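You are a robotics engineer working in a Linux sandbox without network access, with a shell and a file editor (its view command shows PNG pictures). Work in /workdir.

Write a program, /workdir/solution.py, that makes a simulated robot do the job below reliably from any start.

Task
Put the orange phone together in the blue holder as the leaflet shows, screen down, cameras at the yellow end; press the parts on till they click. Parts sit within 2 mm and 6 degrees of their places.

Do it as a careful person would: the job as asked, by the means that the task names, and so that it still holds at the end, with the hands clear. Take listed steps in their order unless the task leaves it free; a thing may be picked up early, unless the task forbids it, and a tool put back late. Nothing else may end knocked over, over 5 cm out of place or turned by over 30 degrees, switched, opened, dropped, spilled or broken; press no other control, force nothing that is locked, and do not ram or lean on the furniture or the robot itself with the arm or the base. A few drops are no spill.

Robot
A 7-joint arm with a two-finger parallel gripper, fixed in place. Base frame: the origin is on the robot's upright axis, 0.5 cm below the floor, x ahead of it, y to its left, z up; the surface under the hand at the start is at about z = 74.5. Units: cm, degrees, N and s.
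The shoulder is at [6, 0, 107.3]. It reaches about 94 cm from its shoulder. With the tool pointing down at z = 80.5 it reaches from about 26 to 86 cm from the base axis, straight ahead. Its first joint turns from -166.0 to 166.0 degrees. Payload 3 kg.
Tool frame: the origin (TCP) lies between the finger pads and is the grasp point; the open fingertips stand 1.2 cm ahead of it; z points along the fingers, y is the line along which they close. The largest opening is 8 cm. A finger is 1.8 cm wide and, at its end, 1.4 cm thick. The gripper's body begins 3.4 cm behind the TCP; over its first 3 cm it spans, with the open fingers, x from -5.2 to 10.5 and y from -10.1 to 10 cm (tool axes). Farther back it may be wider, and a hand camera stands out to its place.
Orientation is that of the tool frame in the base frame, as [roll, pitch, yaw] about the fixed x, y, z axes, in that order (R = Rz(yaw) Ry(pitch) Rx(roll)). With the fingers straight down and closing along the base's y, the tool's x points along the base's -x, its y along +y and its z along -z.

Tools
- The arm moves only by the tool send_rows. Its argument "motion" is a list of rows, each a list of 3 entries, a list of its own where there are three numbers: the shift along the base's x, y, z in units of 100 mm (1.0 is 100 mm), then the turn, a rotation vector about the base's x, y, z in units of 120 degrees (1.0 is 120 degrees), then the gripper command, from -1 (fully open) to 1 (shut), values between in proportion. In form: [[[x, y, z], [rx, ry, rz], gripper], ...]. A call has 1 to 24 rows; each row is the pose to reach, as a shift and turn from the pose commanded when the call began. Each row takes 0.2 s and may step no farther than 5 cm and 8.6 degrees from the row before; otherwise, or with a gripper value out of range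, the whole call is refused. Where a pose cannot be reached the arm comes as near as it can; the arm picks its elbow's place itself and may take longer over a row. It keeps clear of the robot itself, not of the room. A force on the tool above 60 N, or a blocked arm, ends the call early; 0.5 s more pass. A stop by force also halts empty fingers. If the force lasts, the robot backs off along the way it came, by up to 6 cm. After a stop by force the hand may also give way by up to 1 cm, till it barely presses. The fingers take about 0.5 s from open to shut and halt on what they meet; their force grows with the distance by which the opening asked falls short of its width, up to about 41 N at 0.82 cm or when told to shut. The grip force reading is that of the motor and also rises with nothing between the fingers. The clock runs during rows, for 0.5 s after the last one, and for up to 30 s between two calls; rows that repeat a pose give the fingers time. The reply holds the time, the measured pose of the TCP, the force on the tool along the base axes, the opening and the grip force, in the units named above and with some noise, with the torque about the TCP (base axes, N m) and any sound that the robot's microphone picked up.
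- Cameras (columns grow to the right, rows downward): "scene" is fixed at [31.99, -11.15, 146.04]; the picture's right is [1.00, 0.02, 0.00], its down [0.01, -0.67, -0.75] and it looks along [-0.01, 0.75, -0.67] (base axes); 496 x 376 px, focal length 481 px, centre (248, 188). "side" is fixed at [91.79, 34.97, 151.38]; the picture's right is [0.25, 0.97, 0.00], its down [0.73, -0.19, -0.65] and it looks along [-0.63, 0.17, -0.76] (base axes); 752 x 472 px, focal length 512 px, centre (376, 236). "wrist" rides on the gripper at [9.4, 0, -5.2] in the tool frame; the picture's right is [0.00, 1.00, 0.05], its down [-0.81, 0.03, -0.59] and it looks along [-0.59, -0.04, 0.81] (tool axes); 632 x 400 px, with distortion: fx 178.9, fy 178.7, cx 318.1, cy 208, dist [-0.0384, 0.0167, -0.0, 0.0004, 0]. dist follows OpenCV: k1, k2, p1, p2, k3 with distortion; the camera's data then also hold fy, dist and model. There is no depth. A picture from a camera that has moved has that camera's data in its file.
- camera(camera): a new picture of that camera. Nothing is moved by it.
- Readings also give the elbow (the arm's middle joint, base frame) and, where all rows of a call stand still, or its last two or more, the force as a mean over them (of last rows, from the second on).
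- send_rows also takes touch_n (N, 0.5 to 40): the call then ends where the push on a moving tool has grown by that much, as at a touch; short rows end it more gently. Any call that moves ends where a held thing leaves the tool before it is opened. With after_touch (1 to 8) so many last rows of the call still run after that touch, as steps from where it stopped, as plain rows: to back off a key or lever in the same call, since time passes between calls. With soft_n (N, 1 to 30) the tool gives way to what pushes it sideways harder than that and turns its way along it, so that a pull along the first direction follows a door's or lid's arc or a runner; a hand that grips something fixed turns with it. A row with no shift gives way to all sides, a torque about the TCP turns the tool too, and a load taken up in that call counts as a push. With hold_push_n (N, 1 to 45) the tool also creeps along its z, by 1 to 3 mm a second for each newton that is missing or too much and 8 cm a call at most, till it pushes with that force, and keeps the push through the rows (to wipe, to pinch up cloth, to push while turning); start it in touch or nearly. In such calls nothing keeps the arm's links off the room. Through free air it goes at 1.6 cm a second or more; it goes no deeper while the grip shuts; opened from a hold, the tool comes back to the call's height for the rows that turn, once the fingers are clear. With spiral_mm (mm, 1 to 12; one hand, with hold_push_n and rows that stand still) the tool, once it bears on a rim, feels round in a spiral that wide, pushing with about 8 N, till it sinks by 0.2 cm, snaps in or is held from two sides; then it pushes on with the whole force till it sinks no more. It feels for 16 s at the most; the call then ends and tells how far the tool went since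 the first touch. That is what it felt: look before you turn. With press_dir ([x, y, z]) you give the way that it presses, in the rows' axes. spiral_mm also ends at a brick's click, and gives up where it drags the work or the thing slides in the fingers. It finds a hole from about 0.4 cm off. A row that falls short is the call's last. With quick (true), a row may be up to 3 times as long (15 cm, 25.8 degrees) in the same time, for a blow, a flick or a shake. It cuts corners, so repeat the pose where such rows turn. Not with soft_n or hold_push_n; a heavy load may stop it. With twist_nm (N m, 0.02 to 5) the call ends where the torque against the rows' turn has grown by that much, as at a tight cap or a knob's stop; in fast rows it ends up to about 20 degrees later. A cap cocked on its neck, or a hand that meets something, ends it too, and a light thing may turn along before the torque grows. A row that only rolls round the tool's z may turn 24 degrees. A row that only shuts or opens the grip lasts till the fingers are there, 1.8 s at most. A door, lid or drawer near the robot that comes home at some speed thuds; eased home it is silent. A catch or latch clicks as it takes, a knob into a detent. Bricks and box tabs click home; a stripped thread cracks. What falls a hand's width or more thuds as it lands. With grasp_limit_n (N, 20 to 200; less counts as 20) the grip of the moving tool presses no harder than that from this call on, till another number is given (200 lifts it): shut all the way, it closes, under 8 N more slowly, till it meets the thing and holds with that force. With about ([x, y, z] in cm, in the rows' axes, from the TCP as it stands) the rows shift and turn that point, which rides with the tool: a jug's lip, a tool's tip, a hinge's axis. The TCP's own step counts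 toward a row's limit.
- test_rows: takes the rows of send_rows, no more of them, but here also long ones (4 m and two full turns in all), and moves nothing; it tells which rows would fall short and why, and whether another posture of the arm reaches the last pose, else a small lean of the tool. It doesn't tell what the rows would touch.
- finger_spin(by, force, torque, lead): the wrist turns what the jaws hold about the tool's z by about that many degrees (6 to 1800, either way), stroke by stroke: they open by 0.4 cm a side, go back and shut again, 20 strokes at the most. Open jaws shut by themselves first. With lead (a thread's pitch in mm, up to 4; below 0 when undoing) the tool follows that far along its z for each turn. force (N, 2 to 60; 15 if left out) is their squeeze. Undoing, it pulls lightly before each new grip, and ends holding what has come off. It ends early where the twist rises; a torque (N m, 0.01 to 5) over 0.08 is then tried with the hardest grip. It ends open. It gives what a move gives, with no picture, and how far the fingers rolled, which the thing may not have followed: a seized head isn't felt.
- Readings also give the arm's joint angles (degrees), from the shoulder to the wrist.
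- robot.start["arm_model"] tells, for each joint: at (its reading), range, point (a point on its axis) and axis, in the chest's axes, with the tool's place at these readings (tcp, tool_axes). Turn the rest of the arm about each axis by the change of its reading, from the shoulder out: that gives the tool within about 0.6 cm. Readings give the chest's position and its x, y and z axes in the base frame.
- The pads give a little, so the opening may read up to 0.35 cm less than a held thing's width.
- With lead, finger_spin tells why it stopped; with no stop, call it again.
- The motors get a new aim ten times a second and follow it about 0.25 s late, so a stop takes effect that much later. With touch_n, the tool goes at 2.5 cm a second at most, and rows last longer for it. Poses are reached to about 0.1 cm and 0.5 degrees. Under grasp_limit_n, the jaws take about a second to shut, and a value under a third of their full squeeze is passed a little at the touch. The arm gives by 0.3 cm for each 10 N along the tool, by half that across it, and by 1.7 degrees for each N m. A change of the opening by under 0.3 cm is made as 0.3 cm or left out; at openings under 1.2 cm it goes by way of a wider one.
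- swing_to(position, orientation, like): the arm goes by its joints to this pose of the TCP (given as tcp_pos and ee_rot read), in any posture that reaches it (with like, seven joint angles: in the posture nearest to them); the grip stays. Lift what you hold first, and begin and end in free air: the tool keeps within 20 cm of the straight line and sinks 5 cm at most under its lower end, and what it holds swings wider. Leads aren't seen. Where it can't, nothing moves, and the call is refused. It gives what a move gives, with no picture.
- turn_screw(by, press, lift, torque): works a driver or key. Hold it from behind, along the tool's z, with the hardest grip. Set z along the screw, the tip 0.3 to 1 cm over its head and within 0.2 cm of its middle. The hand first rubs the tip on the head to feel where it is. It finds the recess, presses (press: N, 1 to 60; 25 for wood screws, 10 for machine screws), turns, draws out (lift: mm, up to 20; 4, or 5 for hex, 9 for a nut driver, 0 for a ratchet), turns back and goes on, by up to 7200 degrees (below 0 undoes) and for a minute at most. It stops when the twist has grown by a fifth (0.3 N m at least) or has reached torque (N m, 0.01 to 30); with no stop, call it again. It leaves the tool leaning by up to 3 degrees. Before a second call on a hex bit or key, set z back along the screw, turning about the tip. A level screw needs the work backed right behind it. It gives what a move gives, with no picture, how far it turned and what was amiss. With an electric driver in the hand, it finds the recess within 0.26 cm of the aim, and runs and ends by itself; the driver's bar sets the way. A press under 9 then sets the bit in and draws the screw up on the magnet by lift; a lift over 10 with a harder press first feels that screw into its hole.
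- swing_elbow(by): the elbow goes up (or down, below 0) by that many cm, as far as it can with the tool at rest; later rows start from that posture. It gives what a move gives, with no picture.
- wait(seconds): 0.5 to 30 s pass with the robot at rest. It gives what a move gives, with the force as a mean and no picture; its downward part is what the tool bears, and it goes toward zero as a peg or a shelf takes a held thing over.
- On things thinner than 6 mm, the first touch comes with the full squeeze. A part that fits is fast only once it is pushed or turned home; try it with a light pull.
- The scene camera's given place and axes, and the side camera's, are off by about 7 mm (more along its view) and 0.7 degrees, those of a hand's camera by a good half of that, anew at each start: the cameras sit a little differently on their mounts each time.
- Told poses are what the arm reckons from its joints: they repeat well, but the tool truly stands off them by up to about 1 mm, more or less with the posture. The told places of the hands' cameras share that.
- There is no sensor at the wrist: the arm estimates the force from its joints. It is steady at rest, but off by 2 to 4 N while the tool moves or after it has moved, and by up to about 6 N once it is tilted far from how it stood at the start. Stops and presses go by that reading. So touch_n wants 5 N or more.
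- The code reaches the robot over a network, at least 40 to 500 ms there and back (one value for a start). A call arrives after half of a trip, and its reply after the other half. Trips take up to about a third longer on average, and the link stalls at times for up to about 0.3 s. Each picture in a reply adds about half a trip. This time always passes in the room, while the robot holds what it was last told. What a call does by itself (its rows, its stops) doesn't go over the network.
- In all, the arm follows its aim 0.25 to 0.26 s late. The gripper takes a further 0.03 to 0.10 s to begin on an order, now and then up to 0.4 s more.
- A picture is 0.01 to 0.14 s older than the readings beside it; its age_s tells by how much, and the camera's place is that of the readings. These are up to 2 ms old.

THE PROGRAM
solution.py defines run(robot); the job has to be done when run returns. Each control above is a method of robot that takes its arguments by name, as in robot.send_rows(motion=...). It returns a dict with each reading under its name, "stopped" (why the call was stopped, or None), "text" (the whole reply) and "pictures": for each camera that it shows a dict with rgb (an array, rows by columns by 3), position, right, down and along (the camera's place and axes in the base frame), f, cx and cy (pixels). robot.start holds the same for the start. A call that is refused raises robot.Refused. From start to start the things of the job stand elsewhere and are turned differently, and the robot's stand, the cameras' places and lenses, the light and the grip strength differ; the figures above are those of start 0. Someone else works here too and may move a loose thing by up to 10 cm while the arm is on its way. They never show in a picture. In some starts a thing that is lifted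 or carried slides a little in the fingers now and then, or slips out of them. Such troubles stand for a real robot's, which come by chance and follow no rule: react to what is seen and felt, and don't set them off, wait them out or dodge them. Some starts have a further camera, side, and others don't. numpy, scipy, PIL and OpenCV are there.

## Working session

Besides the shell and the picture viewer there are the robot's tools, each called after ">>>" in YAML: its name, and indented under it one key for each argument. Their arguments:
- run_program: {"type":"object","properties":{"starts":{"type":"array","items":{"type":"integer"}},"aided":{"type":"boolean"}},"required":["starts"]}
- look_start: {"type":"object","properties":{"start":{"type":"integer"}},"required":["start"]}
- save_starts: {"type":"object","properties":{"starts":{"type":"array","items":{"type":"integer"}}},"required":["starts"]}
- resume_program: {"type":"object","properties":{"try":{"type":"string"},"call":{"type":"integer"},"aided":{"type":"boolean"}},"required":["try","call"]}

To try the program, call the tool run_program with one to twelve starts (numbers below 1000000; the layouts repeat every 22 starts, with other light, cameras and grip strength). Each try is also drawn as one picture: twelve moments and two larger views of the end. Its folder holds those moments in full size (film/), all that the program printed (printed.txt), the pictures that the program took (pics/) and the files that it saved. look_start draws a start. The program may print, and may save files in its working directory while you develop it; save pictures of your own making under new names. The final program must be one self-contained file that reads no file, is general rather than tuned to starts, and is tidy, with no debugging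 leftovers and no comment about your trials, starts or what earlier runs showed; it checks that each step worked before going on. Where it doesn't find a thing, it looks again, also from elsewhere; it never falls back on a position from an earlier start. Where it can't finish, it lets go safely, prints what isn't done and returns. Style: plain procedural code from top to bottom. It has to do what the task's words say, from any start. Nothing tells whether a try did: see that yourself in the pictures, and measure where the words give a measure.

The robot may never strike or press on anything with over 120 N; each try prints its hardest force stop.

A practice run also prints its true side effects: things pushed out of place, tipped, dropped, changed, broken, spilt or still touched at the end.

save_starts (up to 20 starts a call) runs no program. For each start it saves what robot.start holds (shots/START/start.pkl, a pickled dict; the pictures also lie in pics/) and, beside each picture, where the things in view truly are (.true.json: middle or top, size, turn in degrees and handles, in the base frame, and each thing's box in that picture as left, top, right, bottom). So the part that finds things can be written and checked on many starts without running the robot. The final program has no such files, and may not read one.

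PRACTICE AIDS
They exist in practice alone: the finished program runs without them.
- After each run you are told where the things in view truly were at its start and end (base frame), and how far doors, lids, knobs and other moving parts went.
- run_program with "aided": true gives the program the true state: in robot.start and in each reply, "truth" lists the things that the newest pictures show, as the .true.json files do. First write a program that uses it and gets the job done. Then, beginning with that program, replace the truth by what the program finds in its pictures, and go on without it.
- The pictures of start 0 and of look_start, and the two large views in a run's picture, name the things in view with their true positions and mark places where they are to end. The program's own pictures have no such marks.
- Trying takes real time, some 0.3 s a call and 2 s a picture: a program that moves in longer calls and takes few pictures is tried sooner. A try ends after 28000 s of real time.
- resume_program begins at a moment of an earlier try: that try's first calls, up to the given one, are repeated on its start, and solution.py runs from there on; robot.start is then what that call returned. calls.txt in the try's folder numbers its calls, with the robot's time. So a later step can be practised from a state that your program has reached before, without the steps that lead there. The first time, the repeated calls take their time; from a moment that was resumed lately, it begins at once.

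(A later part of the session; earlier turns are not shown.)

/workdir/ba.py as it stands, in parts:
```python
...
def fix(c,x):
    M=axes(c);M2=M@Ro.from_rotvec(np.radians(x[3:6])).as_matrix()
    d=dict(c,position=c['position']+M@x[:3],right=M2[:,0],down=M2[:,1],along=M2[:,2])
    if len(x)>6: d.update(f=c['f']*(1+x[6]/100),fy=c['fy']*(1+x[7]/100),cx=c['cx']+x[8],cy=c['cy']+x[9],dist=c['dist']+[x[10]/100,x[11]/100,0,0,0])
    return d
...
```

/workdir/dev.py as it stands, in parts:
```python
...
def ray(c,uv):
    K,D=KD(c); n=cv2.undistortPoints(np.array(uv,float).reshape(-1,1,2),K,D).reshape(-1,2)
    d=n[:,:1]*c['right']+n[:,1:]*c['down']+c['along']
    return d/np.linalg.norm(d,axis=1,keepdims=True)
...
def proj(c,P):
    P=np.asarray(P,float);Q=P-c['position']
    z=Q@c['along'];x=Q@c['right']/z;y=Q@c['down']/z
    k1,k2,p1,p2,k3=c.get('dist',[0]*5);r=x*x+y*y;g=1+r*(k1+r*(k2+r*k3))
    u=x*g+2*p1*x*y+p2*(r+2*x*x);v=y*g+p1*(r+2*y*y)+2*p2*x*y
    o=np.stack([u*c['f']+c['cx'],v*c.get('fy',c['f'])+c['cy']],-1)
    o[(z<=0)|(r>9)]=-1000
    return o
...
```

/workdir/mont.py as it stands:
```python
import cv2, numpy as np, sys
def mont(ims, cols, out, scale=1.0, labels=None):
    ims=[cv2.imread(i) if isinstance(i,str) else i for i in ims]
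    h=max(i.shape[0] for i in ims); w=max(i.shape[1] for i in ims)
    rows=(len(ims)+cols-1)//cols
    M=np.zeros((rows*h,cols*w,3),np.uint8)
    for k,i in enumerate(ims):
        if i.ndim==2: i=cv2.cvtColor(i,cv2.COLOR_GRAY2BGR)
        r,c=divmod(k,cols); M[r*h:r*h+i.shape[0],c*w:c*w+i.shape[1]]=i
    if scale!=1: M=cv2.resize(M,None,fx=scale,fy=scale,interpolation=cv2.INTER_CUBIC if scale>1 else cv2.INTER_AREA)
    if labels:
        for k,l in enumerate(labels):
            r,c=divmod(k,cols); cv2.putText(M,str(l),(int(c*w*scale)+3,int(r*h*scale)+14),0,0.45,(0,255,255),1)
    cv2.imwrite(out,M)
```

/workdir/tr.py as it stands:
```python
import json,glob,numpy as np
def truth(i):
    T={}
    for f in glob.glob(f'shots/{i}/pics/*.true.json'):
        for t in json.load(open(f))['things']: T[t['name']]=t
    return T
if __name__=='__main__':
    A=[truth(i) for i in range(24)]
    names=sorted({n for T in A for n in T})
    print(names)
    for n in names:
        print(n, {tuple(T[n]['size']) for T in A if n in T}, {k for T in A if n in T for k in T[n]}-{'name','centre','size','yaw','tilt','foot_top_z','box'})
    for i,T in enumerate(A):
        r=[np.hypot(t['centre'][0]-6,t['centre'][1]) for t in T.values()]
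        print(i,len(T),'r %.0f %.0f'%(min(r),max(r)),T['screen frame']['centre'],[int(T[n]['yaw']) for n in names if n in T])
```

View /workdir/v/a.png

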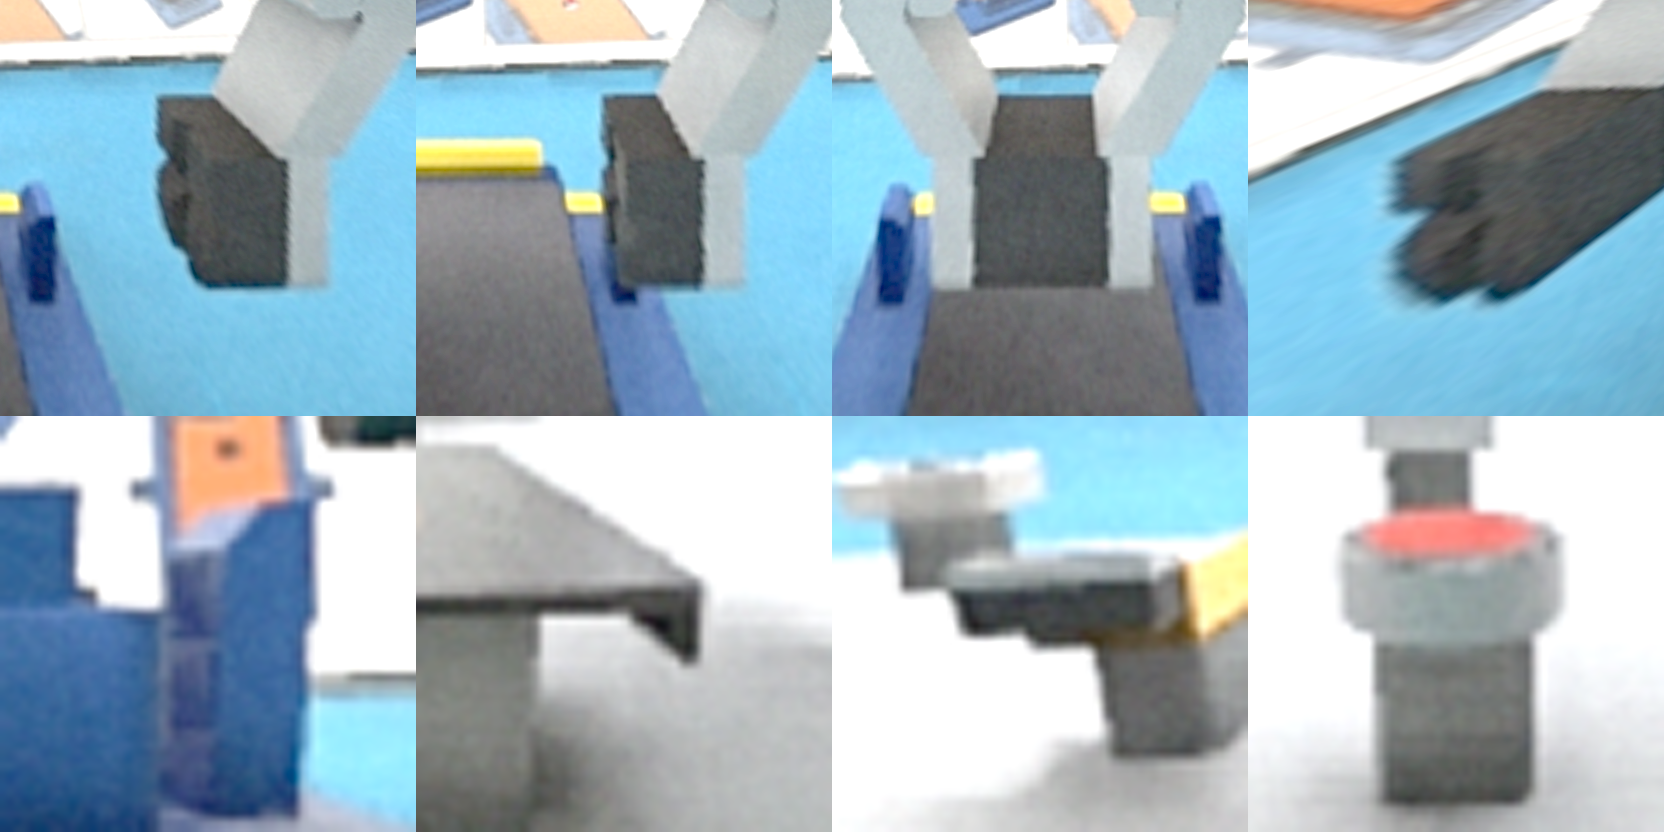

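```bash
cd /workdir; cat > meas.py <<'E'
# dev tool: free fit of single shapes (x,y,w,h,r,z) to several calibrated views
from ba import *
from tr import truth
def outline(x,y,w,h,r):
    P=[];N=[];sp=np.clip((w+h)/30,0.05,0.2)
    for k in range(4):
        n=np.array([np.cos(k*np.pi/2),np.sin(k*np.pi/2)]);t=np.array([-n[1],n[0]]);a,b=((w/2,h/2) if k%2==0 else (h/2,w/2))
        m=int(2*(b-r)/sp)
        for s in (np.arange(m)-(m-1)/2)*sp: P.append(n*a+t*s);N.append(n)
        m=int(1.57*r/sp+.5)
        for q in (np.arange(m)+.5)/max(m,1)*np.pi/2:
            d=n*np.cos(q)+t*np.sin(q);P.append(n*(a-r)+t*(b-r)+r*d);N.append(d)
    return np.array(P)+[x,y],np.array(N)
def sdf(p,x,y,w,h,r):
    q=abs(p-[x,y])-[w/2-r,h/2-r];return np.linalg.norm(np.maximum(q,0),axis=1)+np.minimum(q.max(1),0)-r
def fitshape(C,O,yaw,s,far=False,near=False,freeyaw=False,sign=0,rng=(3,2,1.5,1.5)):
    s=np.array(list(s)+[0],float);rnd=abs(s[2]-2*s[4])<1e-6 and s[2]==s[3];s0=s.copy()
    def full(v):
        v=v.copy()
        if rnd: v[3]=v[2];v[4]=v[2]/2
        return v
    for L in rng:
        obs=[];R=Ro.from_euler('z',yaw+s[6],degrees=True).as_matrix()
        for c in C:
            P,N=outline(*s[:5]);P=np.c_[P,np.full(len(P),s[5])]@R.T+O;N=np.c_[N,0*N[:,0]]@R.T;Tn=np.cross([0,0,1],N)
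            uv=proj(c,P);t=proj(c,P+.01*Tn)-uv;t/=np.linalg.norm(t,axis=1,keepdims=True)+1e-9;n=t[:,::-1]*[1,-1];n*=np.sign((n*(proj(c,P+.01*N)-uv)).sum(1))[:,None]
            ok=(uv[:,0]>6)&(uv[:,0]<626)&(uv[:,1]>6)&(uv[:,1]<268)
            f=((c['position']-P)*N).sum(1)
            if far: ok&=f<0
            if near: ok&=f>3
            if ok.sum()<2: continue
            uv,n,t=uv[ok],n[ok],t[ok];o=np.arange(-L-.75,L+.76,.25);im=cv2.GaussianBlur(c['rgb'].astype(np.float32),(0,0),.6)
            pr=sum(cv2.remap(im,*np.moveaxis((uv[:,None]+k*t[:,None]+o[None,:,None]*n[:,None]).astype(np.float32),2,0),cv2.INTER_CUBIC) for k in (-1,0,1))
            d=pr[:,4:]-pr[:,:-4];g=np.linalg.norm(d,axis=2)
            if sign: g=g*(d.sum(2)*sign<0)
            j=g[:,1:-1].argmax(1)+1;i=np.arange(len(j));a,b,e=g[i,j-1],g[i,j],g[i,j+1];ok=(b>a)&(b>e)&(b>12)
            off=o[j+2]+.125*(a-e)/(a-2*b+e-1e-9)
            if ok.sum(): obs.append((c,ray(c,(uv+n*off[:,None])[ok])))
        def res(v):
            v=full(v);R=Ro.from_euler('z',yaw+v[6],degrees=True).as_matrix()
            return np.concatenate([sdf(((c['position']+d*((O[2]+v[5]-c['position'][2])/d[:,2:])-O)@R)[:,:2],*v[:5]) for c,d in obs]+[(v-s0)*[.01,.01,.01,.01,.05,.01,.001 if freeyaw else 10]])
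        s=full(least_squares(res,s,loss='cauchy',f_scale=.015).x)
    return s,np.median(abs(res(s)))
if __name__=='__main__':
    L=pickle.load(open('runs/006_start23/views.pkl','rb'));x=np.load('runs/006_start23/cal.npy');T=truth(23)
    T['h']=dict(centre=[64.25,21.75],yaw=-88.4)
    M={'h':[(0,0,4.5,13.1,.3,.7),(0,7.3,4.0,.6,0,1.4,'f'),(-4.9,0,.85,.85,.425,-1),(4.9,0,.85,.85,.425,-1),(0,0,8.9,18,.8,-.8,'f'),(0,8.35,7.8,.85,.2,-.8)],
    'screen frame':[(0,0,5.95,13.7,.9,.4,'f'),(-1.74,-1.15,1.6,5.42,0,.4,1),(1.7,-1.15,1.6,5.42,0,.4,1),(0,-1.15,1.22,6.08,0,.4,-1),(-1,4.15,1.94,2,.15,.4),(1.07,5.92,.46,.46,.23,.4,-1),(0,0,6.1,13.8,.9,0,'n')],
    'green main board':[(0,0,5.5,4.5,.5,.2,'f'),(-1.77,1.23,.78,.18,0,.2,1),(-.16,1.23,.66,.18,0,.2,1),(1.7,1.23,.9,.18,0,.2,1),(-1.15,-.53,1.4,.18,0,.2,1),(1.43,-.53,.93,.18,0,.2,1),(0,-1.82,.72,.18,0,.2,1),(-2.4,-1.85,.33,.33,.165,.2),(2.4,-1.85,.33,.33,.165,.2),(0,0,5.5,4.5,.5,0,'n')],
    'blue charge board':[(0,0,5.45,2.22,.5,.2,'f'),(0,.645,.72,.18,0,.2,1),(-1.5,-.23,1.55,1.55,.775,.3,1),(-1.5,-.23,1.35,1.35,.675,.3,-1),(1.54,-.26,1.7,1.5,0,.3,-1),(0,-.77,.9,.68,0,.55,'f'),(-2.3,.76,.33,.33,.165,.2),(2.3,.76,.33,.33,.165,.2),(0,0,5.45,2.22,.5,0,'n')],
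    'orange flex strip':[(0,0,1.05,5.7,0,.15,'f'),(0,3.72,1.22,.5,0,.8),(0,-3.72,1.22,.5,0,.8),(0,3.28,1.05,.35,0,.8),(0,-3.28,1.05,.35,0,.8)],
    'black earpiece':[(0,0,1.55,.92,0,.45,'f'),(0,0,1.25,.62,.28,.47,1),(0,0,1.55,.92,0,.1,'n')],
    'silver memory module':[(0,0,1.6,1.4,0,.4,'f')]+[(a,b,.1,.3,0,.4,-1) for a in (-.41,.41) for b in (-.3,.3)],
    'copper heat spreader':[(0,0,2.42,1.42,0,.33,'f'),(0,0,2.42,1.42,0,.1,'n')],
    'large black camera':[(0,0,1.16,1.16,.15,.5,-1),(0,0,.6,.6,.3,.62)],
    'small gold camera':[(0,0,1.04,1.04,.05,.5),(0,0,.7,.7,.35,.6,'f'),(0,0,.7,.7,.35,.5,'n')],
    'round vibration motor':[(0,0,.9,.9,.45,.47),(0,0,1.22,1.22,.61,.45,'f')],
    'white loudspeaker':[(0,0,1.27,1.05,.35,.53,-1),(0,0,1.62,1.42,0,.5,'f'),(0,0,.8,.62,.3,.53,1)],
    'yellow-edged battery':[(0,0,5.27,5.9,0,.6,'f'),(0,-.08,5.27,5.3,0,.6),(0,0,5.27,5.9,0,.1,'n')],
    'charging coil':[(0,0,5.65,4.08,.1,.45,'f'),(0,0,3.6,3.6,1.8,.45,1),(0,0,1.5,1.5,.75,.45,-1)],
    'orange back shell':[(0,0,6.05,13.8,.9,1,'f'),(-1,5.6,3.02,1.42,.3,1),(0,2.6,1,1,.5,1),(0,0,6.05,13.8,.9,-.1,'n')],
    'lens cover':[(0,0,3.55,2.03,.55,.4,'f'),(-.8,0,.85,.85,.425,.43,-1),(.8,0,.85,.85,.425,.43,-1),(.8,0,1.06,1.06,.53,.43,1),(0,0,3.55,2.03,.55,.15,'n')],
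    'round fingerprint reader':[(0,0,1.14,1.14,.57,.42,-1),(0,0,1.4,1.4,.7,.4,'f')]}
    for n,S in M.items():
        C=[fix(l[3],x) for l in L if l[0]==n or (n=='h' and len(l[0])==2)];t=T[n];O=np.array(t['centre'][:2]+[74.8]);yaw=t['yaw']
        print(n,t.get('foot_top_z'))
        for k,s in enumerate(S):
            o=s[6] if len(s)>6 else 0
            v,e=fitshape(C,O,yaw,s[:6],far=o=='f',near=o=='n',sign=o if o in(1,-1) else 0,freeyaw=k==0 and s[2]!=2*s[4],rng=(5,3,2,1.5) if k==0 else (2,1.5,1.5))
            if k==0:
                yaw+=v[6];O[:2]+=(Ro.from_euler('z',yaw,degrees=True).as_matrix()@[v[0],v[1],0])[:2];print('   at',O.round(3),round(yaw,2));v[:2]=0
            print('  ',' '.join('%6.3f'%a for a in v[:6]),o,'e %.3f'%e)
E
python3 meas.py; python3 -c "
from tr import truth
import numpy as np
A=[truth(i) for i in range(22)]
s=np.array([T['screen frame']['size'][1]/13.8 for T in A])
for n in A[0]:
    print(n,(np.array([T[n]['size'] for T in A])/s[:,None]).mean(0).round(3), np.polyfit(s-1,[T[n]['centre'][2]-np.mean([T[m]['foot_top_z'][0] for m in T if m[0] in 'gb']) for T in A],1).round(2))
"
```

```text
h None
   at [64.812 21.834 74.8  ] -88.64
    0.000  0.000  4.659 14.127  0.450  0.553 0 e 0.024
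    0.034  7.406  4.150  0.632  0.000  1.183 f e 0.011
   -4.846 -0.025  0.980  0.980  0.490 -0.971 0 e 0.035
    4.845  0.018  0.895  0.895  0.447 -0.973 0 e 0.032
   -0.044  0.051  8.827 18.060  0.865 -0.886 f e 0.026
   -0.172  8.322  7.556  0.952  0.005 -0.711 0 e 0.024
screen frame [74.8, 75.6]
   at [64.875  5.831 74.8  ] -81.59
    0.000  0.000  5.999 13.967  0.958  0.247 f e 0.019
   -1.765 -1.163  1.542  5.298  0.000  0.472 1 e 0.017
    1.652 -1.192  1.576  5.458  0.000  0.345 1 e 0.013
   -0.080 -1.177  1.254  6.018 -0.000  0.411 -1 e 0.016
   -1.033  4.043  1.927  2.085  0.209  0.428 0 e 0.012
    1.068  5.727  0.438  0.438  0.219  0.443 -1 e 0.013
   -0.000  0.000  6.100 13.800  0.900  0.000 n e 0.000
green main board [74.8, 75.1]
   at [47.607 32.511 74.8  ] -108.18
    0.000  0.000  5.633  4.608  0.575  0.118 f e 0.011
   -1.743  1.237  0.768  0.168 -0.000  0.237 1 e 0.008
   -0.149  1.237  0.649  0.164 -0.000  0.247 1 e 0.007
    1.697  1.240  0.874  0.169  0.000  0.242 1 e 0.009
   -1.123 -0.510  1.387  0.171  0.000  0.223 1 e 0.010
    1.432 -0.506  0.935  0.167 -0.000  0.238 1 e 0.008
   -0.003 -1.802  0.814  0.175  0.207  0.197 1 e 0.015
   -2.363 -1.855  0.315  0.315  0.157  0.246 0 e 0.017
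    2.347 -1.827  0.289  0.289  0.144  0.241 0 e 0.011
    0.011  0.014  5.501  4.507  0.557 -0.003 n e 0.004
blue charge board [74.8, 75.4]
   at [57.089 34.72  74.8  ] 100.5
    0.000  0.000  5.619  2.302  0.530  0.119 f e 0.012
    0.001  0.663  0.737  0.177 -0.000  0.229 1 e 0.011
   -1.544 -0.263  1.525  1.525  0.763  0.330 1 e 0.012
   -1.545 -0.284  1.350  1.350  0.675  0.359 -1 e 0.019
    1.581 -0.294  1.729  1.509  0.000  0.318 -1 e 0.014
    0.006 -0.743  0.826  0.609 -0.000  0.548 f e 0.009
   -2.357  0.751  0.318  0.318  0.159  0.238 0 e 0.015
    2.355  0.770  0.321  0.321  0.161  0.212 0 e 0.010
    0.008  0.000  5.487  2.272  0.521 -0.007 n e 0.009
orange flex strip [74.8, 75.5]
   at [51.398 39.605 74.8  ] 99.26
    0.000  0.000  1.131  6.214 -0.000  0.009 f e 0.009
   -0.028  3.678  1.277  0.568  0.000  0.711 0 e 0.010
    0.003 -3.712  1.288  0.478 -0.000  0.709 0 e 0.013
    0.002  3.246  1.106  0.289 -0.016  0.715 0 e 0.014
    0.008 -3.285  1.142  0.418 -0.001  0.641 0 e 0.015
black earpiece [74.8, 75.2]
   at [44.75  43.699 74.8  ] 99.5
    0.000  0.000  1.544  0.941  0.000  0.367 f e 0.005
   -0.001 -0.002  1.245  0.594  0.235  0.423 1 e 0.006
   -0.002  0.003  1.617  0.963 -0.000  0.035 n e 0.008
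silver memory module [74.8, 75.2]
   at [43.864 48.959 74.8  ] 99.95
    0.000  0.000  1.621  1.464 -0.000  0.307 f e 0.015
   -0.436 -0.383  0.131  0.455 -0.000  0.342 -1 e 0.006
   -0.429  0.311  0.132  0.311 -0.000  0.340 -1 e 0.006
    0.386 -0.317  0.130  0.305  0.000  0.344 -1 e 0.010
    0.390  0.297  0.135  0.308  0.000  0.338 -1 e 0.007
copper heat spreader [74.8, 75.1]
   at [43.052 53.904 74.8  ] -81.27
    0.000  0.000  2.503  1.452 -0.000  0.227 f e 0.014
    0.032 -0.000  2.385  1.413  0.000 -0.007 n e 0.010
large black camera [74.8, 75.4]
   at [54.784 56.192 74.8  ] 110.77
    0.000  0.000  1.201  1.217  0.171  0.455 -1 e 0.010
   -0.005  0.003  0.597  0.597  0.298  0.599 0 e 0.007
small gold camera [74.8, 75.4]
   at [49.704 49.95  74.8  ] 99.81
    0.000  0.000  1.042  1.016  0.047  0.353 0 e 0.019
   -0.047  0.043  0.705  0.705  0.353  0.516 f e 0.010
   -0.039  0.048  0.643  0.643  0.322  0.465 n e 0.006
round vibration motor [74.8, 75.2]
   at [48.817 55.132 74.8  ] 99.0
    0.000  0.000  0.890  0.890  0.445  0.447 0 e 0.012
    0.025  0.009  1.200  1.200  0.600  0.375 f e 0.013
white loudspeaker [74.8, 75.3]
   at [56.337 45.622 74.8  ] 99.46
    0.000  0.000  1.255  1.055  0.313  0.495 -1 e 0.010
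   -0.009  0.001  1.618  1.389 -0.000  0.482 f e 0.008
   -0.003  0.002  0.824  0.631  0.288  0.507 1 e 0.007
yellow-edged battery [74.8, 75.4]
   at [62.    -6.062 74.8  ] 98.42
    0.000  0.000  5.245  5.928  0.000  0.534 f e 0.016
   -0.002 -0.086  5.226  5.248  0.000  0.556 0 e 0.016
   -2.832 -0.003 10.305 15.892  0.000  8.196 n e 0.000
charging coil [74.8, 75.3]
   at [71.304 -5.402 74.8  ] -71.46
    0.000  0.000  5.751  4.169  0.221  0.386 f e 0.011
   -0.003  0.002  3.556  3.556  1.778  0.469 1 e 0.013
    0.004  0.003  1.472  1.472  0.736  0.467 -1 e 0.014
orange back shell [74.6, 75.8]
   at [ 67.308 -15.549  74.8  ] -78.74
    0.000  0.000  6.189 13.935  0.993  0.885 f e 0.017
   -1.003  5.564  3.036  1.501  0.324  0.987 0 e 0.008
   -0.013  2.566  1.006  1.006  0.503  0.997 0 e 0.011
    4.051  1.853  6.301 13.408  0.929  8.053 n e 0.000
lens cover [74.8, 75.2]
   at [55.509 51.415 74.8  ] 116.16
    0.000  0.000  3.596  2.063  0.536  0.313 f e 0.007
   -0.789 -0.001  0.830  0.830  0.415  0.396 -1 e 0.016
    0.790  0.005  0.816  0.816  0.408  0.415 -1 e 0.017
    0.793  0.007  1.051  1.051  0.526  0.400 1 e 0.012
   -0.010  0.015  3.765  2.243  0.739  0.255 n e 0.008
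round fingerprint reader [74.8, 75.2]
   at [50.725 44.676 74.8  ] -75.0
    0.000  0.000  1.130  1.130  0.565  0.359 -1 e 0.012
   -0.006 -0.040  1.418  1.418  0.709  0.207 f e 0.015
screen frame [ 6.085 13.8    0.811] [1.93 0.44]
orange flex strip [1.209 7.816 0.76 ] [0.48 0.37]
green main board [5.479 4.467 0.38 ] [0.39 0.19]
blue charge board [5.479 2.236 0.582] [0.67 0.29]
black earpiece [1.521 0.911 0.471] [0.28 0.26]
silver memory module [1.622 1.411 0.404] [0.39 0.19]
copper heat spreader [2.437 1.411 0.303] [0.28 0.16]
large black camera [1.31  1.31  0.606] [0.81 0.31]
small gold camera [1.108 1.108 0.606] [0.81 0.31]Traceback (most recent call last):
  File "<string>", line 7, in <module>
    print(n,(np.array([T[n]['size'] for T in A])/s[:,None]).mean(0).round(3), np.polyfit(s-1,[T[n]['centre'][2]-np.mean([T[m]['foot_top_z'][0] for m in T if m[0] in 'gb']) for T in A],1).round(2))
                       ~^^^
KeyError: 'round vibration motor'
```

```bash
mkdir -p /workdir/src; cd /workdir; cat > src/1_head.py <<'E'
"""Put the orange phone together in the blue holder, in the order of the leaflet.

Lengths are in cm, angles in degrees, forces in N. A pose is a 4 x 4 matrix.
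"""
from collections import namedtuple
from functools import lru_cache
from types import SimpleNamespace

import cv2
import numpy as np
from scipy import fft
from scipy.optimize import least_squares
from scipy.spatial.transform import Rotation

# ---------------------------------------------------------------------------
# What the things look like
# ---------------------------------------------------------------------------
# A drawing is a list of level patches at nominal size, painted in order; the first is the
# outline. x runs across the phone, y toward its camera end, z up from the part's underside.
# A patch with a wall is the top of a block that high. Only sharp patches are used to measure.

Patch = namedtuple("Patch", "x y width length radius z colour wall sharp", defaults=(0, True))

BLACK, DARK, GREY, STEEL, WHITE = ((v, v, v) for v in (25, 50, 100, 140, 205))
GREEN, BLUE, NAVY = (50, 105, 60), (40, 70, 135), (25, 30, 75)
GOLD, YELLOW, AMBER = (190, 155, 70), (205, 175, 25), (200, 135, 20)
ORANGE, COPPER, RED = (205, 100, 25), (190, 115, 65), (185, 45, 35)


def disc(x, y, diameter, z, colour, wall=0, sharp=True):
    return Patch(x, y, diameter, diameter, diameter / 2, z, colour, wall, sharp)


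def socket(x, y, width, length):
    """A socket of the main board: bright rim, dark floor and gold contact."""
    return [Patch(x, y, width + 0.3, length + 0.3, 0, 0.3, STEEL, sharp=False),
            Patch(x, y, width + 0.1, length + 0.1, 0, 0.24, DARK, sharp=False),
            Patch(x, y, 0.58 * width, 0.16, 0, 0.24, GOLD)]


DRAWINGS = {
    "holder": [
        Patch(0, 0, 8.7, 17.8, 0.8, -1.5, BLUE, 0.6, False),
        Patch(0, 8.25, 7.6, 0.9, 0.2, -1.5, YELLOW, sharp=False),
        disc(-4.8, 0, 0.85, -1.65, WHITE, sharp=False),
        disc(4.8, 0, 0.85, -1.65, WHITE, sharp=False),
        Patch(0, 0, 4.4, 12.8, 0.3, 0, DARK),
        Patch(0, 7.2, 4.0, 0.7, 0, 0.5, YELLOW, sharp=False)],
    "screen frame": [
        Patch(0, 0, 6.0, 13.6, 0.9, 0.4, DARK, 0.4, False),
        Patch(0, 0, 5.8, 13.4, 0.8, 0.4, STEEL, sharp=False),
        Patch(0, -1.15, 5.6, 6.2, 0, 0.6, DARK, sharp=False),
        Patch(0, -1.15, 5.8, 4.3, 0, 0.4, STEEL, sharp=False),
        Patch(0, -1.15, 5.3, 5.9, 0, 0.4, GREY, sharp=False),
        Patch(-1.69, -1.15, 1.55, 5.35, 0, 0.4, WHITE),
        Patch(1.69, -1.15, 1.55, 5.35, 0, 0.4, WHITE),
        Patch(0, -1.15, 1.2, 6.0, 0, 0.4, DARK),
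        Patch(-1.0, 4.05, 1.9, 2.0, 0.2, 0.4, COPPER),
        disc(1.08, 5.75, 0.44, 0.4, DARK)],
    "charge board": [
        Patch(0, 0, 5.4, 2.2, 0.5, 0.24, BLUE, 0.24),
        disc(-1.525, -0.27, 1.5, 0.34, STEEL),
        disc(-1.525, -0.27, 1.3, 0.34, BLUE),
        Patch(1.56, -0.28, 1.9, 1.7, 0, 0.34, STEEL, sharp=False),
        Patch(1.56, -0.28, 1.7, 1.5, 0, 0.34, BLUE, sharp=False),
        Patch(0, 0.65, 1.4, 0.65, 0, 0.3, NAVY, sharp=False),
        Patch(0, 0.65, 0.72, 0.16, 0, 0.24, GOLD),
        Patch(0, -0.77, 0.85, 0.65, 0, 0.57, STEEL, sharp=False)],
    "main board": [
        Patch(0, 0, 5.4, 4.4, 0.5, 0.24, GREEN, 0.24),
        *socket(-1.72, 1.22, 1.3, 1.3), *socket(-0.15, 1.22, 1.1, 1.1),
        *socket(1.68, 1.22, 1.5, 0.9), *socket(-1.11, -0.5, 2.4, 1.4),
        *socket(1.415, -0.5, 1.6, 1.4),
        Patch(0, -1.8, 1.45, 0.7, 0, 0.3, BLACK, sharp=False),
        Patch(0, -1.8, 0.72, 0.16, 0, 0.24, GOLD)],
    "flex strip": [
        Patch(0, 0, 1.1, 6.0, 0, 0.06, AMBER),
        Patch(0, 3.2, 1.1, 0.5, 0, 0.7, AMBER, sharp=False),
        Patch(0, -3.2, 1.1, 0.5, 0, 0.7, AMBER, sharp=False),
        Patch(0, 3.65, 1.24, 0.5, 0, 0.72, STEEL, 0.3),
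        Patch(0, -3.65, 1.24, 0.5, 0, 0.72, STEEL, 0.3)],
    "earpiece": [
        Patch(0, 0, 1.5, 0.9, 0, 0.42, BLACK, 0.42),
        Patch(0, 0, 1.22, 0.58, 0.24, 0.44, WHITE),
        Patch(0, 0, 0.9, 0.36, 0, 0.44, STEEL, sharp=False)],
    "memory module": [
        Patch(0, 0, 1.6, 1.4, 0, 0.36, STEEL, 0.36),
        *[Patch(x, y, 0.11, 0.3, 0, 0.36, BLACK) for x in (-0.4, 0, 0.4) for y in (-0.3, 0.3)]],
    "heat spreader": [
        Patch(0, 0, 2.4, 1.4, 0, 0.3, COPPER, 0.3)],
    "small camera": [
        Patch(0, 0, 1.1, 1.1, 0, 0.42, STEEL, 0.42, False),
        Patch(0, 0, 1.0, 1.0, 0.1, 0.46, GOLD),
        disc(0, 0, 0.68, 0.58, BLACK, 0.12),
        disc(0, 0, 0.45, 0.6, NAVY, sharp=False)],
    "large camera": [
        Patch(0, 0, 1.3, 1.3, 0, 0.42, STEEL, 0.42, False),
        Patch(0, 0, 1.2, 1.2, 0.15, 0.46, DARK),
        disc(0, 0, 0.6, 0.6, NAVY)],
    "loudspeaker": [
        Patch(0, 0, 1.6, 1.4, 0, 0.48, WHITE, 0.48),
        Patch(0, 0, 1.24, 1.04, 0.31, 0.5, DARK),
        Patch(0, 0, 0.81, 0.62, 0.28, 0.52, STEEL)],
    "vibration motor": [
        disc(0, 0, 1.2, 0.42, STEEL, 0.42, False),
        disc(0, 0, 0.9, 0.45, RED)],
    "battery": [
        Patch(0, 0, 5.2, 5.8, 0, 0.56, YELLOW, 0.56),
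        Patch(0, -0.085, 5.2, 5.2, 0, 0.56, WHITE),
        Patch(0.25, -2.1, 0.8, 0.7, 0, 0.56, STEEL, sharp=False),
        Patch(1.5, -1.95, 0.8, 0.8, 0, 0.56, STEEL, sharp=False),
        Patch(0, 0.55, 2.4, 0.3, 0, 0.56, STEEL, sharp=False)],
    "charging coil": [
        Patch(0, 0, 5.56, 4.0, 0.1, 0.44, BLACK),
        disc(0, 0, 3.52, 0.45, COPPER),
        disc(0, 0, 1.45, 0.45, BLACK)],
    "back shell": [
        Patch(0, 0, 6.0, 13.6, 0.9, 1.15, ORANGE, 1.0),
        Patch(-0.99, 5.52, 3.0, 1.45, 0.3, 1.15, DARK),
        disc(0, 2.55, 1.0, 1.15, GREY)],
    "fingerprint reader": [
        disc(0, 0, 1.4, 0.36, STEEL, 0.2, False),
        disc(0, 0, 1.12, 0.38, BLACK)],
    "lens cover": [
        Patch(0, 0, 3.5, 2.0, 0.5, 0.38, BLACK, 0.22),
        *[disc(x, 0, d, 0.41, colour) for x in (-0.785, 0.785)
          for d, colour in ((1.02, STEEL), (0.83, NAVY))]],
}
E
cat > src/3_geom.py <<'E'


# ---------------------------------------------------------------------------
# Geometry
# ---------------------------------------------------------------------------

def make_pose(position=(0, 0, 0), turn=(0, 0, 0)):
    """The pose at this position, turned by this rotation vector."""
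    pose = np.eye(4)
    pose[:3, :3] = Rotation.from_rotvec(np.radians(turn)).as_matrix()
    pose[:3, 3] = position
    return pose


def level_pose(position, yaw=0):
    return make_pose(position, (0, 0, yaw))


def raised(pose, height):
    return make_pose((0, 0, height)) @ pose


def apply(pose, points):
    return np.asarray(points, float) @ pose[:3, :3].T + pose[:3, 3]


def relative(base, pose):
    return np.linalg.inv(base) @ pose


def turn_between(start, end):
    return np.degrees(Rotation.from_matrix(end[:3, :3] @ start[:3, :3].T).as_rotvec())


def yaw_of(pose):
    return np.degrees(np.arctan2(pose[1, 0], pose[0, 0]))


def tilt_of(pose):
    return np.degrees(np.arccos(min(1, abs(pose[2, 2]))))


def wrap(angle, period=360):
    return (angle + period / 2) % period - period / 2


def direction(yaw):
    return np.array([np.cos(np.radians(yaw)), np.sin(np.radians(yaw)), 0])


def unit(vectors):
    return vectors / (np.linalg.norm(vectors, axis=-1, keepdims=True) + 1e-9)
E
cat > src/4_vision.py <<'E'


# ---------------------------------------------------------------------------
# Finding and measuring things in pictures
# ---------------------------------------------------------------------------

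def camera_pose(picture):
    pose = make_pose(picture["position"])
    axes = np.column_stack([picture[key] for key in ("right", "down", "along")])
    pose[:3, :3] = Rotation.from_matrix(axes).as_matrix()
    return pose


def make_view(picture, correction):
    """A picture ready to measure in; correction is the error of the camera's told pose."""
    told = camera_pose(picture)
    return SimpleNamespace(
        image=cv2.GaussianBlur(np.float32(picture["rgb"]), (0, 0), 0.6),
        clear=np.ones(picture["rgb"].shape[:2], np.float32),
        told=told, pose=told @ correction,
        focal=np.array([picture["f"], picture.get("fy", picture["f"])]),
        centre=np.array([picture["cx"], picture["cy"]]),
        distortion=picture.get("dist", np.zeros(5)))


def project(view, points, camera=None):
    """The pixels of base-frame points; far outside the picture for those that can't be seen."""
    camera = view.pose if camera is None else camera
    local = (points - camera[:3, 3]) @ camera[:3, :3]
    x, y = (np.clip(local[..., i] / np.maximum(local[..., 2], 1e-3), -3, 3) for i in (0, 1))
    k1, k2, p1, p2, k3 = view.distortion
    r2 = x * x + y * y
    gain = 1 + r2 * (k1 + r2 * (k2 + r2 * k3))
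    u = x * gain + 2 * p1 * x * y + p2 * (r2 + 2 * x * x)
    v = y * gain + 2 * p2 * x * y + p1 * (r2 + 2 * y * y)
    return np.stack([u, v], -1) * view.focal + view.centre


def sample(image, pixels, method=cv2.INTER_LINEAR):
    return cv2.remap(image, np.float32(pixels), None, method)


def hide_box(view, pose, low, high):
    """Mark the pixels that a box covers as not to be used."""
    grid = np.meshgrid(*np.linspace(low, high, 5).T)
    pixels = project(view, apply(pose, np.stack(grid, -1).reshape(-1, 3)))
    cv2.fillConvexPoly(view.clear, cv2.convexHull(np.int32(np.round(pixels))), 0)


def outline(patch, spacing):
    """Points round a patch, and the outward normal at each."""
    points, normals = [], []
    half = np.array([patch.width, patch.length]) / 2 - patch.radius
    for side in range(4):
        out, along = direction(90 * side), direction(90 * side + 90)
        depth, span = half[side % 2], half[1 - side % 2]
        count = int(2 * span / spacing)
        for step in np.arange(count) - (count - 1) / 2:
            points.append(out * (depth + patch.radius) + along * step * spacing)
            normals.append(out)
        count = round(np.pi / 2 * patch.radius / spacing)
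        for step in np.arange(count) + 0.5:
            normals.append(direction(90 * (side + step / count)))
            points.append(out * depth + along * span + patch.radius * normals[-1])
    return np.array(points) + (patch.x, patch.y, patch.z), np.array(normals)


def paint(patches, points):
    """The colour of a drawing at these points; zero where it has none."""
    colours = np.zeros(points.shape[:-1] + (3,), np.float32)
    for patch in patches:
        half = np.array([patch.width, patch.length]) / 2 - patch.radius
        beyond = np.maximum(np.abs(points[..., :2] - (patch.x, patch.y)) - half, 0)
        colours[np.linalg.norm(beyond, axis=-1) <= patch.radius] = patch.colour
    return colours


def shades(rgb):
    """Log brightness and two hue channels, which change little with the light."""
    red, green, blue = np.moveaxis(np.log(np.maximum(rgb, 0) + 20), -1, 0)
    return np.stack([(red + green + blue) / 3, 1.4 * (red - green),
                     0.6 * (red + green) - 1.2 * blue], -1)


def edge_field(image):
    """For each pixel the direction of the edge there, as a doubled angle; short where faint."""
    dx, dy = (cv2.Sobel(image, cv2.CV_32F, *order) / 8 for order in ((1, 0), (0, 1)))
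    xx, yy, xy = (dx * dx).sum(-1), (dy * dy).sum(-1), (dx * dy).sum(-1)
    return np.stack([xx - yy, 2 * xy]) / (xx + yy + 0.003)


def square_grid(radius, cell):
    steps = np.arange(-round(radius / cell), round(radius / cell) + 1) * cell
    x, y = np.meshgrid(steps, steps)
    return np.stack([x, y, 0 * x], -1)


def face_height(name):
    """The height of the face on which most of a thing's pattern lies."""
    return next(patch.z for patch in DRAWINGS[name] if patch.sharp)


def radius_of(name):
    return np.hypot(DRAWINGS[name][0].width, DRAWINGS[name][0].length) / 2


@lru_cache(None)
def templates(name):
    """The cell size at which a thing is searched for, and its looks at every turn."""
    radius = radius_of(name)
    cell = 0.07 if radius < 1.5 else 0.12 if radius < 4 else 0.22
    period = PARTS[name].period if name in PARTS else 360
    grid = square_grid(1.3 * radius + 2 * cell, cell)
    size = len(grid)
    fine = square_grid((3 * size - 1) / 2 * cell / 3, cell / 3)
    looks = []
    for yaw in np.arange(0, period, 10 if radius < 2.5 else 5):
        colours = paint(DRAWINGS[name], apply(level_pose((0, 0, 0), -yaw), fine))
        inside = np.float32(colours.any(-1))
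        colours[inside == 0] = GREY
        inside, colours = (cv2.resize(cv2.GaussianBlur(image, (0, 0), 1.5), (size, size),
                                      interpolation=cv2.INTER_AREA) for image in (inside, colours))
        body, reach = np.float32(inside > 0.7), np.float32(inside > 0.01)
        tones = shades(colours)
        edges = edge_field(tones) * reach
        tones[..., 0] -= tones[body > 0, 0].mean()
        tones = np.moveaxis(tones, -1, 0) * body
        looks.append((yaw, np.concatenate([edges / np.linalg.norm(edges),
                                           tones / np.linalg.norm(tones), [reach, body]])))
    return cell, looks


def search(view, name, scale, centre, radius):
    """The best match (score up to 1, pose) for a thing lying level within radius of centre."""
    cell, looks = templates(name)
    margin = looks[0][1].shape[-1] // 2
    grid = square_grid(radius / scale + margin * cell, cell) * scale + centre
    pixels = project(view, grid + (0, 0, face_height(name) * scale))
    fine = sample(view.image, cv2.resize(pixels, None, fx=2, fy=2))
    tones = shades(cv2.resize(fine, pixels.shape[:2], interpolation=cv2.INTER_AREA))
    seen = cv2.erode(np.float32(sample(view.clear, pixels) > 0.99), None)
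    edges = edge_field(tones) * seen
    tones = np.moveaxis(tones - np.float32([tones[..., 0].mean(), 0, 0]), -1, 0)
    size = [fft.next_fast_len(len(grid), True)] * 2
    spectra = fft.rfft2(np.concatenate(
        [edges, tones, [(edges ** 2).sum(0), (tones ** 2).sum(0), seen]]), size)
    count = len(grid) - 2 * margin
    best = (0, None)
    for yaw, look in looks:
        kernel = np.conj(fft.rfft2(look, size))
        both = spectra[:7] * kernel
        sums = [both[:2].sum(0), both[2:5].sum(0), both[5], both[6],
                spectra[2] * kernel[6], spectra[7] * kernel[6]]
        edge, tone, edge_power, tone_power, brightness, visible = (
            fft.irfft2(np.array(sums), size)[:, :count, :count])
        area = look[6].sum()
        edge /= np.sqrt(np.maximum(edge_power, 0) + 0.01 * area)
        tone /= np.sqrt(np.maximum(tone_power - brightness ** 2 / area, 0) + 0.002 * area)
        scores = (edge + tone) / 2 * (visible > 0.85 * area)
        row, column = np.unravel_index(scores.argmax(), scores.shape)
        if scores[row, column] > best[0]:
            best = scores[row, column], level_pose(grid[row + margin, column + margin], yaw)
    return best


@lru_cache(None)
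def edge_model(name):
    """Points on a drawing's sharp edges: place, normal, wall height and colour step inward."""
    patches = DRAWINGS[name]
    found = []
    for index, patch in enumerate(patches):
        if not patch.sharp:
            continue
        points, normals = outline(patch, np.clip((patch.width + patch.length) / 30, 0.08, 0.2))
        inner, outer = points - 0.02 * normals, points + 0.02 * normals
        beside = paint(patches, outer)
        steps = unit(shades(np.float32(patch.colour)) - shades(beside))
        steps[~beside.any(-1)] = 0
        keep = ~paint(patches[index + 1:], inner).any(-1) & (beside != patch.colour).any(-1)
        found.append([a[keep] for a in (points, normals, np.full(len(keep), patch.wall), steps)])
    return [np.concatenate(column) for column in zip(*found)]


def find_edges(view, name, scale, pose, reach):
    """Where a thing's edges lie in a view, within reach pixels of where the pose puts them."""
    points, normals, walls, steps = edge_model(name)
    outward = normals @ pose[:3, :3].T
    facing = ((view.pose[:3, 3] - apply(pose, points * scale)) * outward).sum(1) > 0
    points = points - np.outer(walls * facing, (0, 0, 1))
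    places = apply(pose, points * scale)
    pixels = project(view, places)
    along = unit(project(view, places + 0.01 * np.cross(pose[:3, 2], outward)) - pixels)
    across = along[:, ::-1] * (-1, 1)
    offsets = np.arange(-reach - 0.75, reach + 0.8, 0.25)
    lines = pixels[:, None] + offsets[:, None] * across[:, None]
    profile = sum(sample(view.image, lines + k * along[:, None], cv2.INTER_CUBIC)
                  for k in (-1, 0, 1)) / 3
    strength = np.linalg.norm(profile[:, :-4] - profile[:, 4:], axis=-1)
    tones = shades(profile)
    agreement = (unit(tones[:, :-4] - tones[:, 4:]) * steps[:, None]).sum(-1)
    agreement[~steps.any(-1)] = 1
    before, here, after = strength[:, :-2], strength[:, 1:-1], strength[:, 2:]
    merit = here * (here > before) * (here >= after) * (agreement[:, 1:-1] > 0.2)
    peak = np.arange(len(points)), merit.argmax(1)
    bend = np.minimum(before[peak] - 2 * here[peak] + after[peak], -1e-6)
    shift = offsets[peak[1] + 3] + 0.125 * (before[peak] - after[peak]) / bend
    visible = sample(view.clear, lines).min(1) > 0.99
    good = visible & (merit[peak] > 3)
    return SimpleNamespace(
        view=view, points=points[good], across=across[good], visible=visible.sum(),
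        pixels=(pixels + shift[:, None] * across)[good],
        weight=np.minimum(merit[peak][good] / 15, 1))


def edge_errors(edges, scale, pose, camera=None):
    expected = project(edges.view, apply(pose, edges.points * scale), camera)
    return ((expected - edges.pixels) * edges.across).sum(1)


def fit(views, name, scale, guess, freedom, reaches=(4, 2.5, 1.5, 1.5)):
    """Fit a drawing to the views. Gives the share of its edges that agree, and its pose.

    freedom tells how far the pose may be from the guess: x, y, z and the turns about them.
    """
    def pose_at(change):
        return guess @ make_pose(*np.split(change * freedom, 2))

    def errors(change):
        return np.concatenate([edge_errors(edges, scale, pose_at(change)) * edges.weight
                               for edges in found] + [np.tile(change, 9) / 6])

    change = np.zeros(6)
    for reach in reaches:
        found = [find_edges(view, name, scale, pose_at(change), reach) for view in views]
        change = least_squares(errors, change, loss="cauchy", f_scale=reach / 4, max_nfev=15).x
    agree = sum((np.abs(edge_errors(edges, scale, pose_at(change))) < 0.7).sum() for edges in found)
    return agree / max(sum(edges.visible for edges in found), 20), pose_at(change)
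E
cat > src/2_parts.py <<'E'

# ---------------------------------------------------------------------------
# How they go together
# ---------------------------------------------------------------------------
Part = namedtuple("Part", "period")
PARTS = {n: Part(p) for n, p in zip(list(DRAWINGS)[1:], (360,360,360,180,180,180,180,90,90,180,1,360,180,360,1,180))}
E
cat src/[1-4]*.py > core.py; cat > a.py <<'E'
from core import *
import pickle,time
from mont import mont
ims=[];H={}
for i in range(24):
    s=pickle.load(open(f'shots/{i}/start.pkl','rb'));o=[];t=time.time()
    for c,p in s['pictures'].items():
        v=make_view(p,np.eye(4));sc,P=search(v,'holder',1,np.array([45,35,76.]),45);o.append((sc,P,v))
    print(i,[(round(float(sc),2),P[:2,3].round().tolist(),round(yaw_of(P))) for sc,P,v in o],round(time.time()-t,1))
    sc,P,v=max(o,key=lambda a:a[0]);H[i]=P
    sc,P,v=max(o[::2],key=lambda a:a[0])
    g=apply(P,square_grid(48,.25)[::-1][60:-70]+[0,0,-1.5]);ims.append(np.uint8(sample(v.image,project(v,g))[:,:,::-1]))
pickle.dump(H,open('H.pkl','wb'))
mont(ims[:22],5,'v/a.png',labels=range(22))
E
python3 a.py
```

```text
0 [(0.54, [36.0, 67.0], -40), (0.67, [35.0, 66.0], -35), (0.61, [36.0, 68.0], -40)] 5.2
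1 [(0.54, [64.0, 22.0], -85), (0.56, [64.0, 20.0], -90), (0.51, [28.0, 68.0], 0)] 3.0
2 [(0.84, [71.0, 27.0], -75), (0.58, [68.0, 29.0], -75), (0.64, [70.0, 30.0], -75)] 2.8
3 [(0.55, [48.0, 58.0], -50), (0.6, [47.0, 59.0], -50), (0.57, [46.0, 60.0], -55)] 2.9
4 [(0.56, [68.0, 13.0], -90), (0.61, [67.0, 12.0], -90), (0.54, [66.0, 11.0], -90)] 2.9
5 [(0.42, [47.0, 35.0], -10), (0.63, [66.0, -0.0], -100), (0.58, [67.0, 0.0], -105)] 2.9
6 [(0.57, [43.0, 71.0], -40), (0.47, [63.0, 10.0], 140), (0.57, [44.0, 72.0], -40)] 2.7
7 [(0.64, [37.0, 61.0], -45), (0.5, [35.0, 59.0], -40), (0.67, [37.0, 61.0], -40)] 3.0
8 [(0.51, [38.0, 59.0], -45), (0.64, [40.0, 59.0], -45), (0.55, [40.0, 59.0], -50)] 3.0
9 [(0.58, [30.0, 71.0], -40), (0.49, [72.0, 70.0], -35), (0.51, [30.0, 69.0], -35)] 3.2
10 [(0.57, [53.0, 51.0], -55), (0.58, [52.0, 52.0], -55), (0.61, [53.0, 52.0], -55)] 3.2
11 [(0.6, [57.0, 38.0], -55), (0.65, [55.0, 38.0], -60), (0.55, [56.0, 39.0], -60)] 3.2
12 [(0.51, [30.0, 68.0], -30), (0.57, [29.0, 65.0], -35), (0.62, [30.0, 68.0], -35)] 3.2
13 [(0.6, [43.0, 62.0], -50), (0.64, [41.0, 63.0], -50), (0.84, [42.0, 63.0], -50)] 3.2
14 [(0.58, [60.0, 41.0], 125), (0.58, [59.0, 41.0], -55), (0.58, [58.0, 40.0], -55)] 3.1
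15 [(0.44, [45.0, 65.0], -45), (0.63, [41.0, 68.0], -45), (0.66, [42.0, 69.0], -45)] 3.1
16 [(0.52, [35.0, 62.0], -40), (0.56, [34.0, 62.0], -40), (0.57, [34.0, 62.0], -40)] 3.0
17 [(0.52, [69.0, 6.0], -100), (0.53, [67.0, 8.0], -100), (0.64, [67.0, 10.0], -100)] 3.0
18 [(0.56, [26.0, 65.0], -30), (0.57, [27.0, 65.0], -30), (0.62, [27.0, 64.0], -30)] 3.0
19 [(0.52, [61.0, 35.0], -75), (0.54, [61.0, 34.0], -75), (0.56, [61.0, 36.0], -75)] 2.9
20 [(0.58, [26.0, 68.0], -40), (0.48, [85.0, 60.0], -40), (0.58, [27.0, 66.0], -35)] 2.9
21 [(0.51, [59.0, 51.0], -55), (0.67, [57.0, 48.0], -55), (0.57, [56.0, 48.0], -55)] 3.0
22 [(0.78, [36.0, 64.0], -40), (0.41, [88.0, 61.0], -45), (0.6, [36.0, 65.0], -40)] 3.1
23 [(0.51, [32.0, 40.0], -90), (0.6, [63.0, 21.0], -90), (0.55, [64.0, 22.0], -85)] 3.2
```

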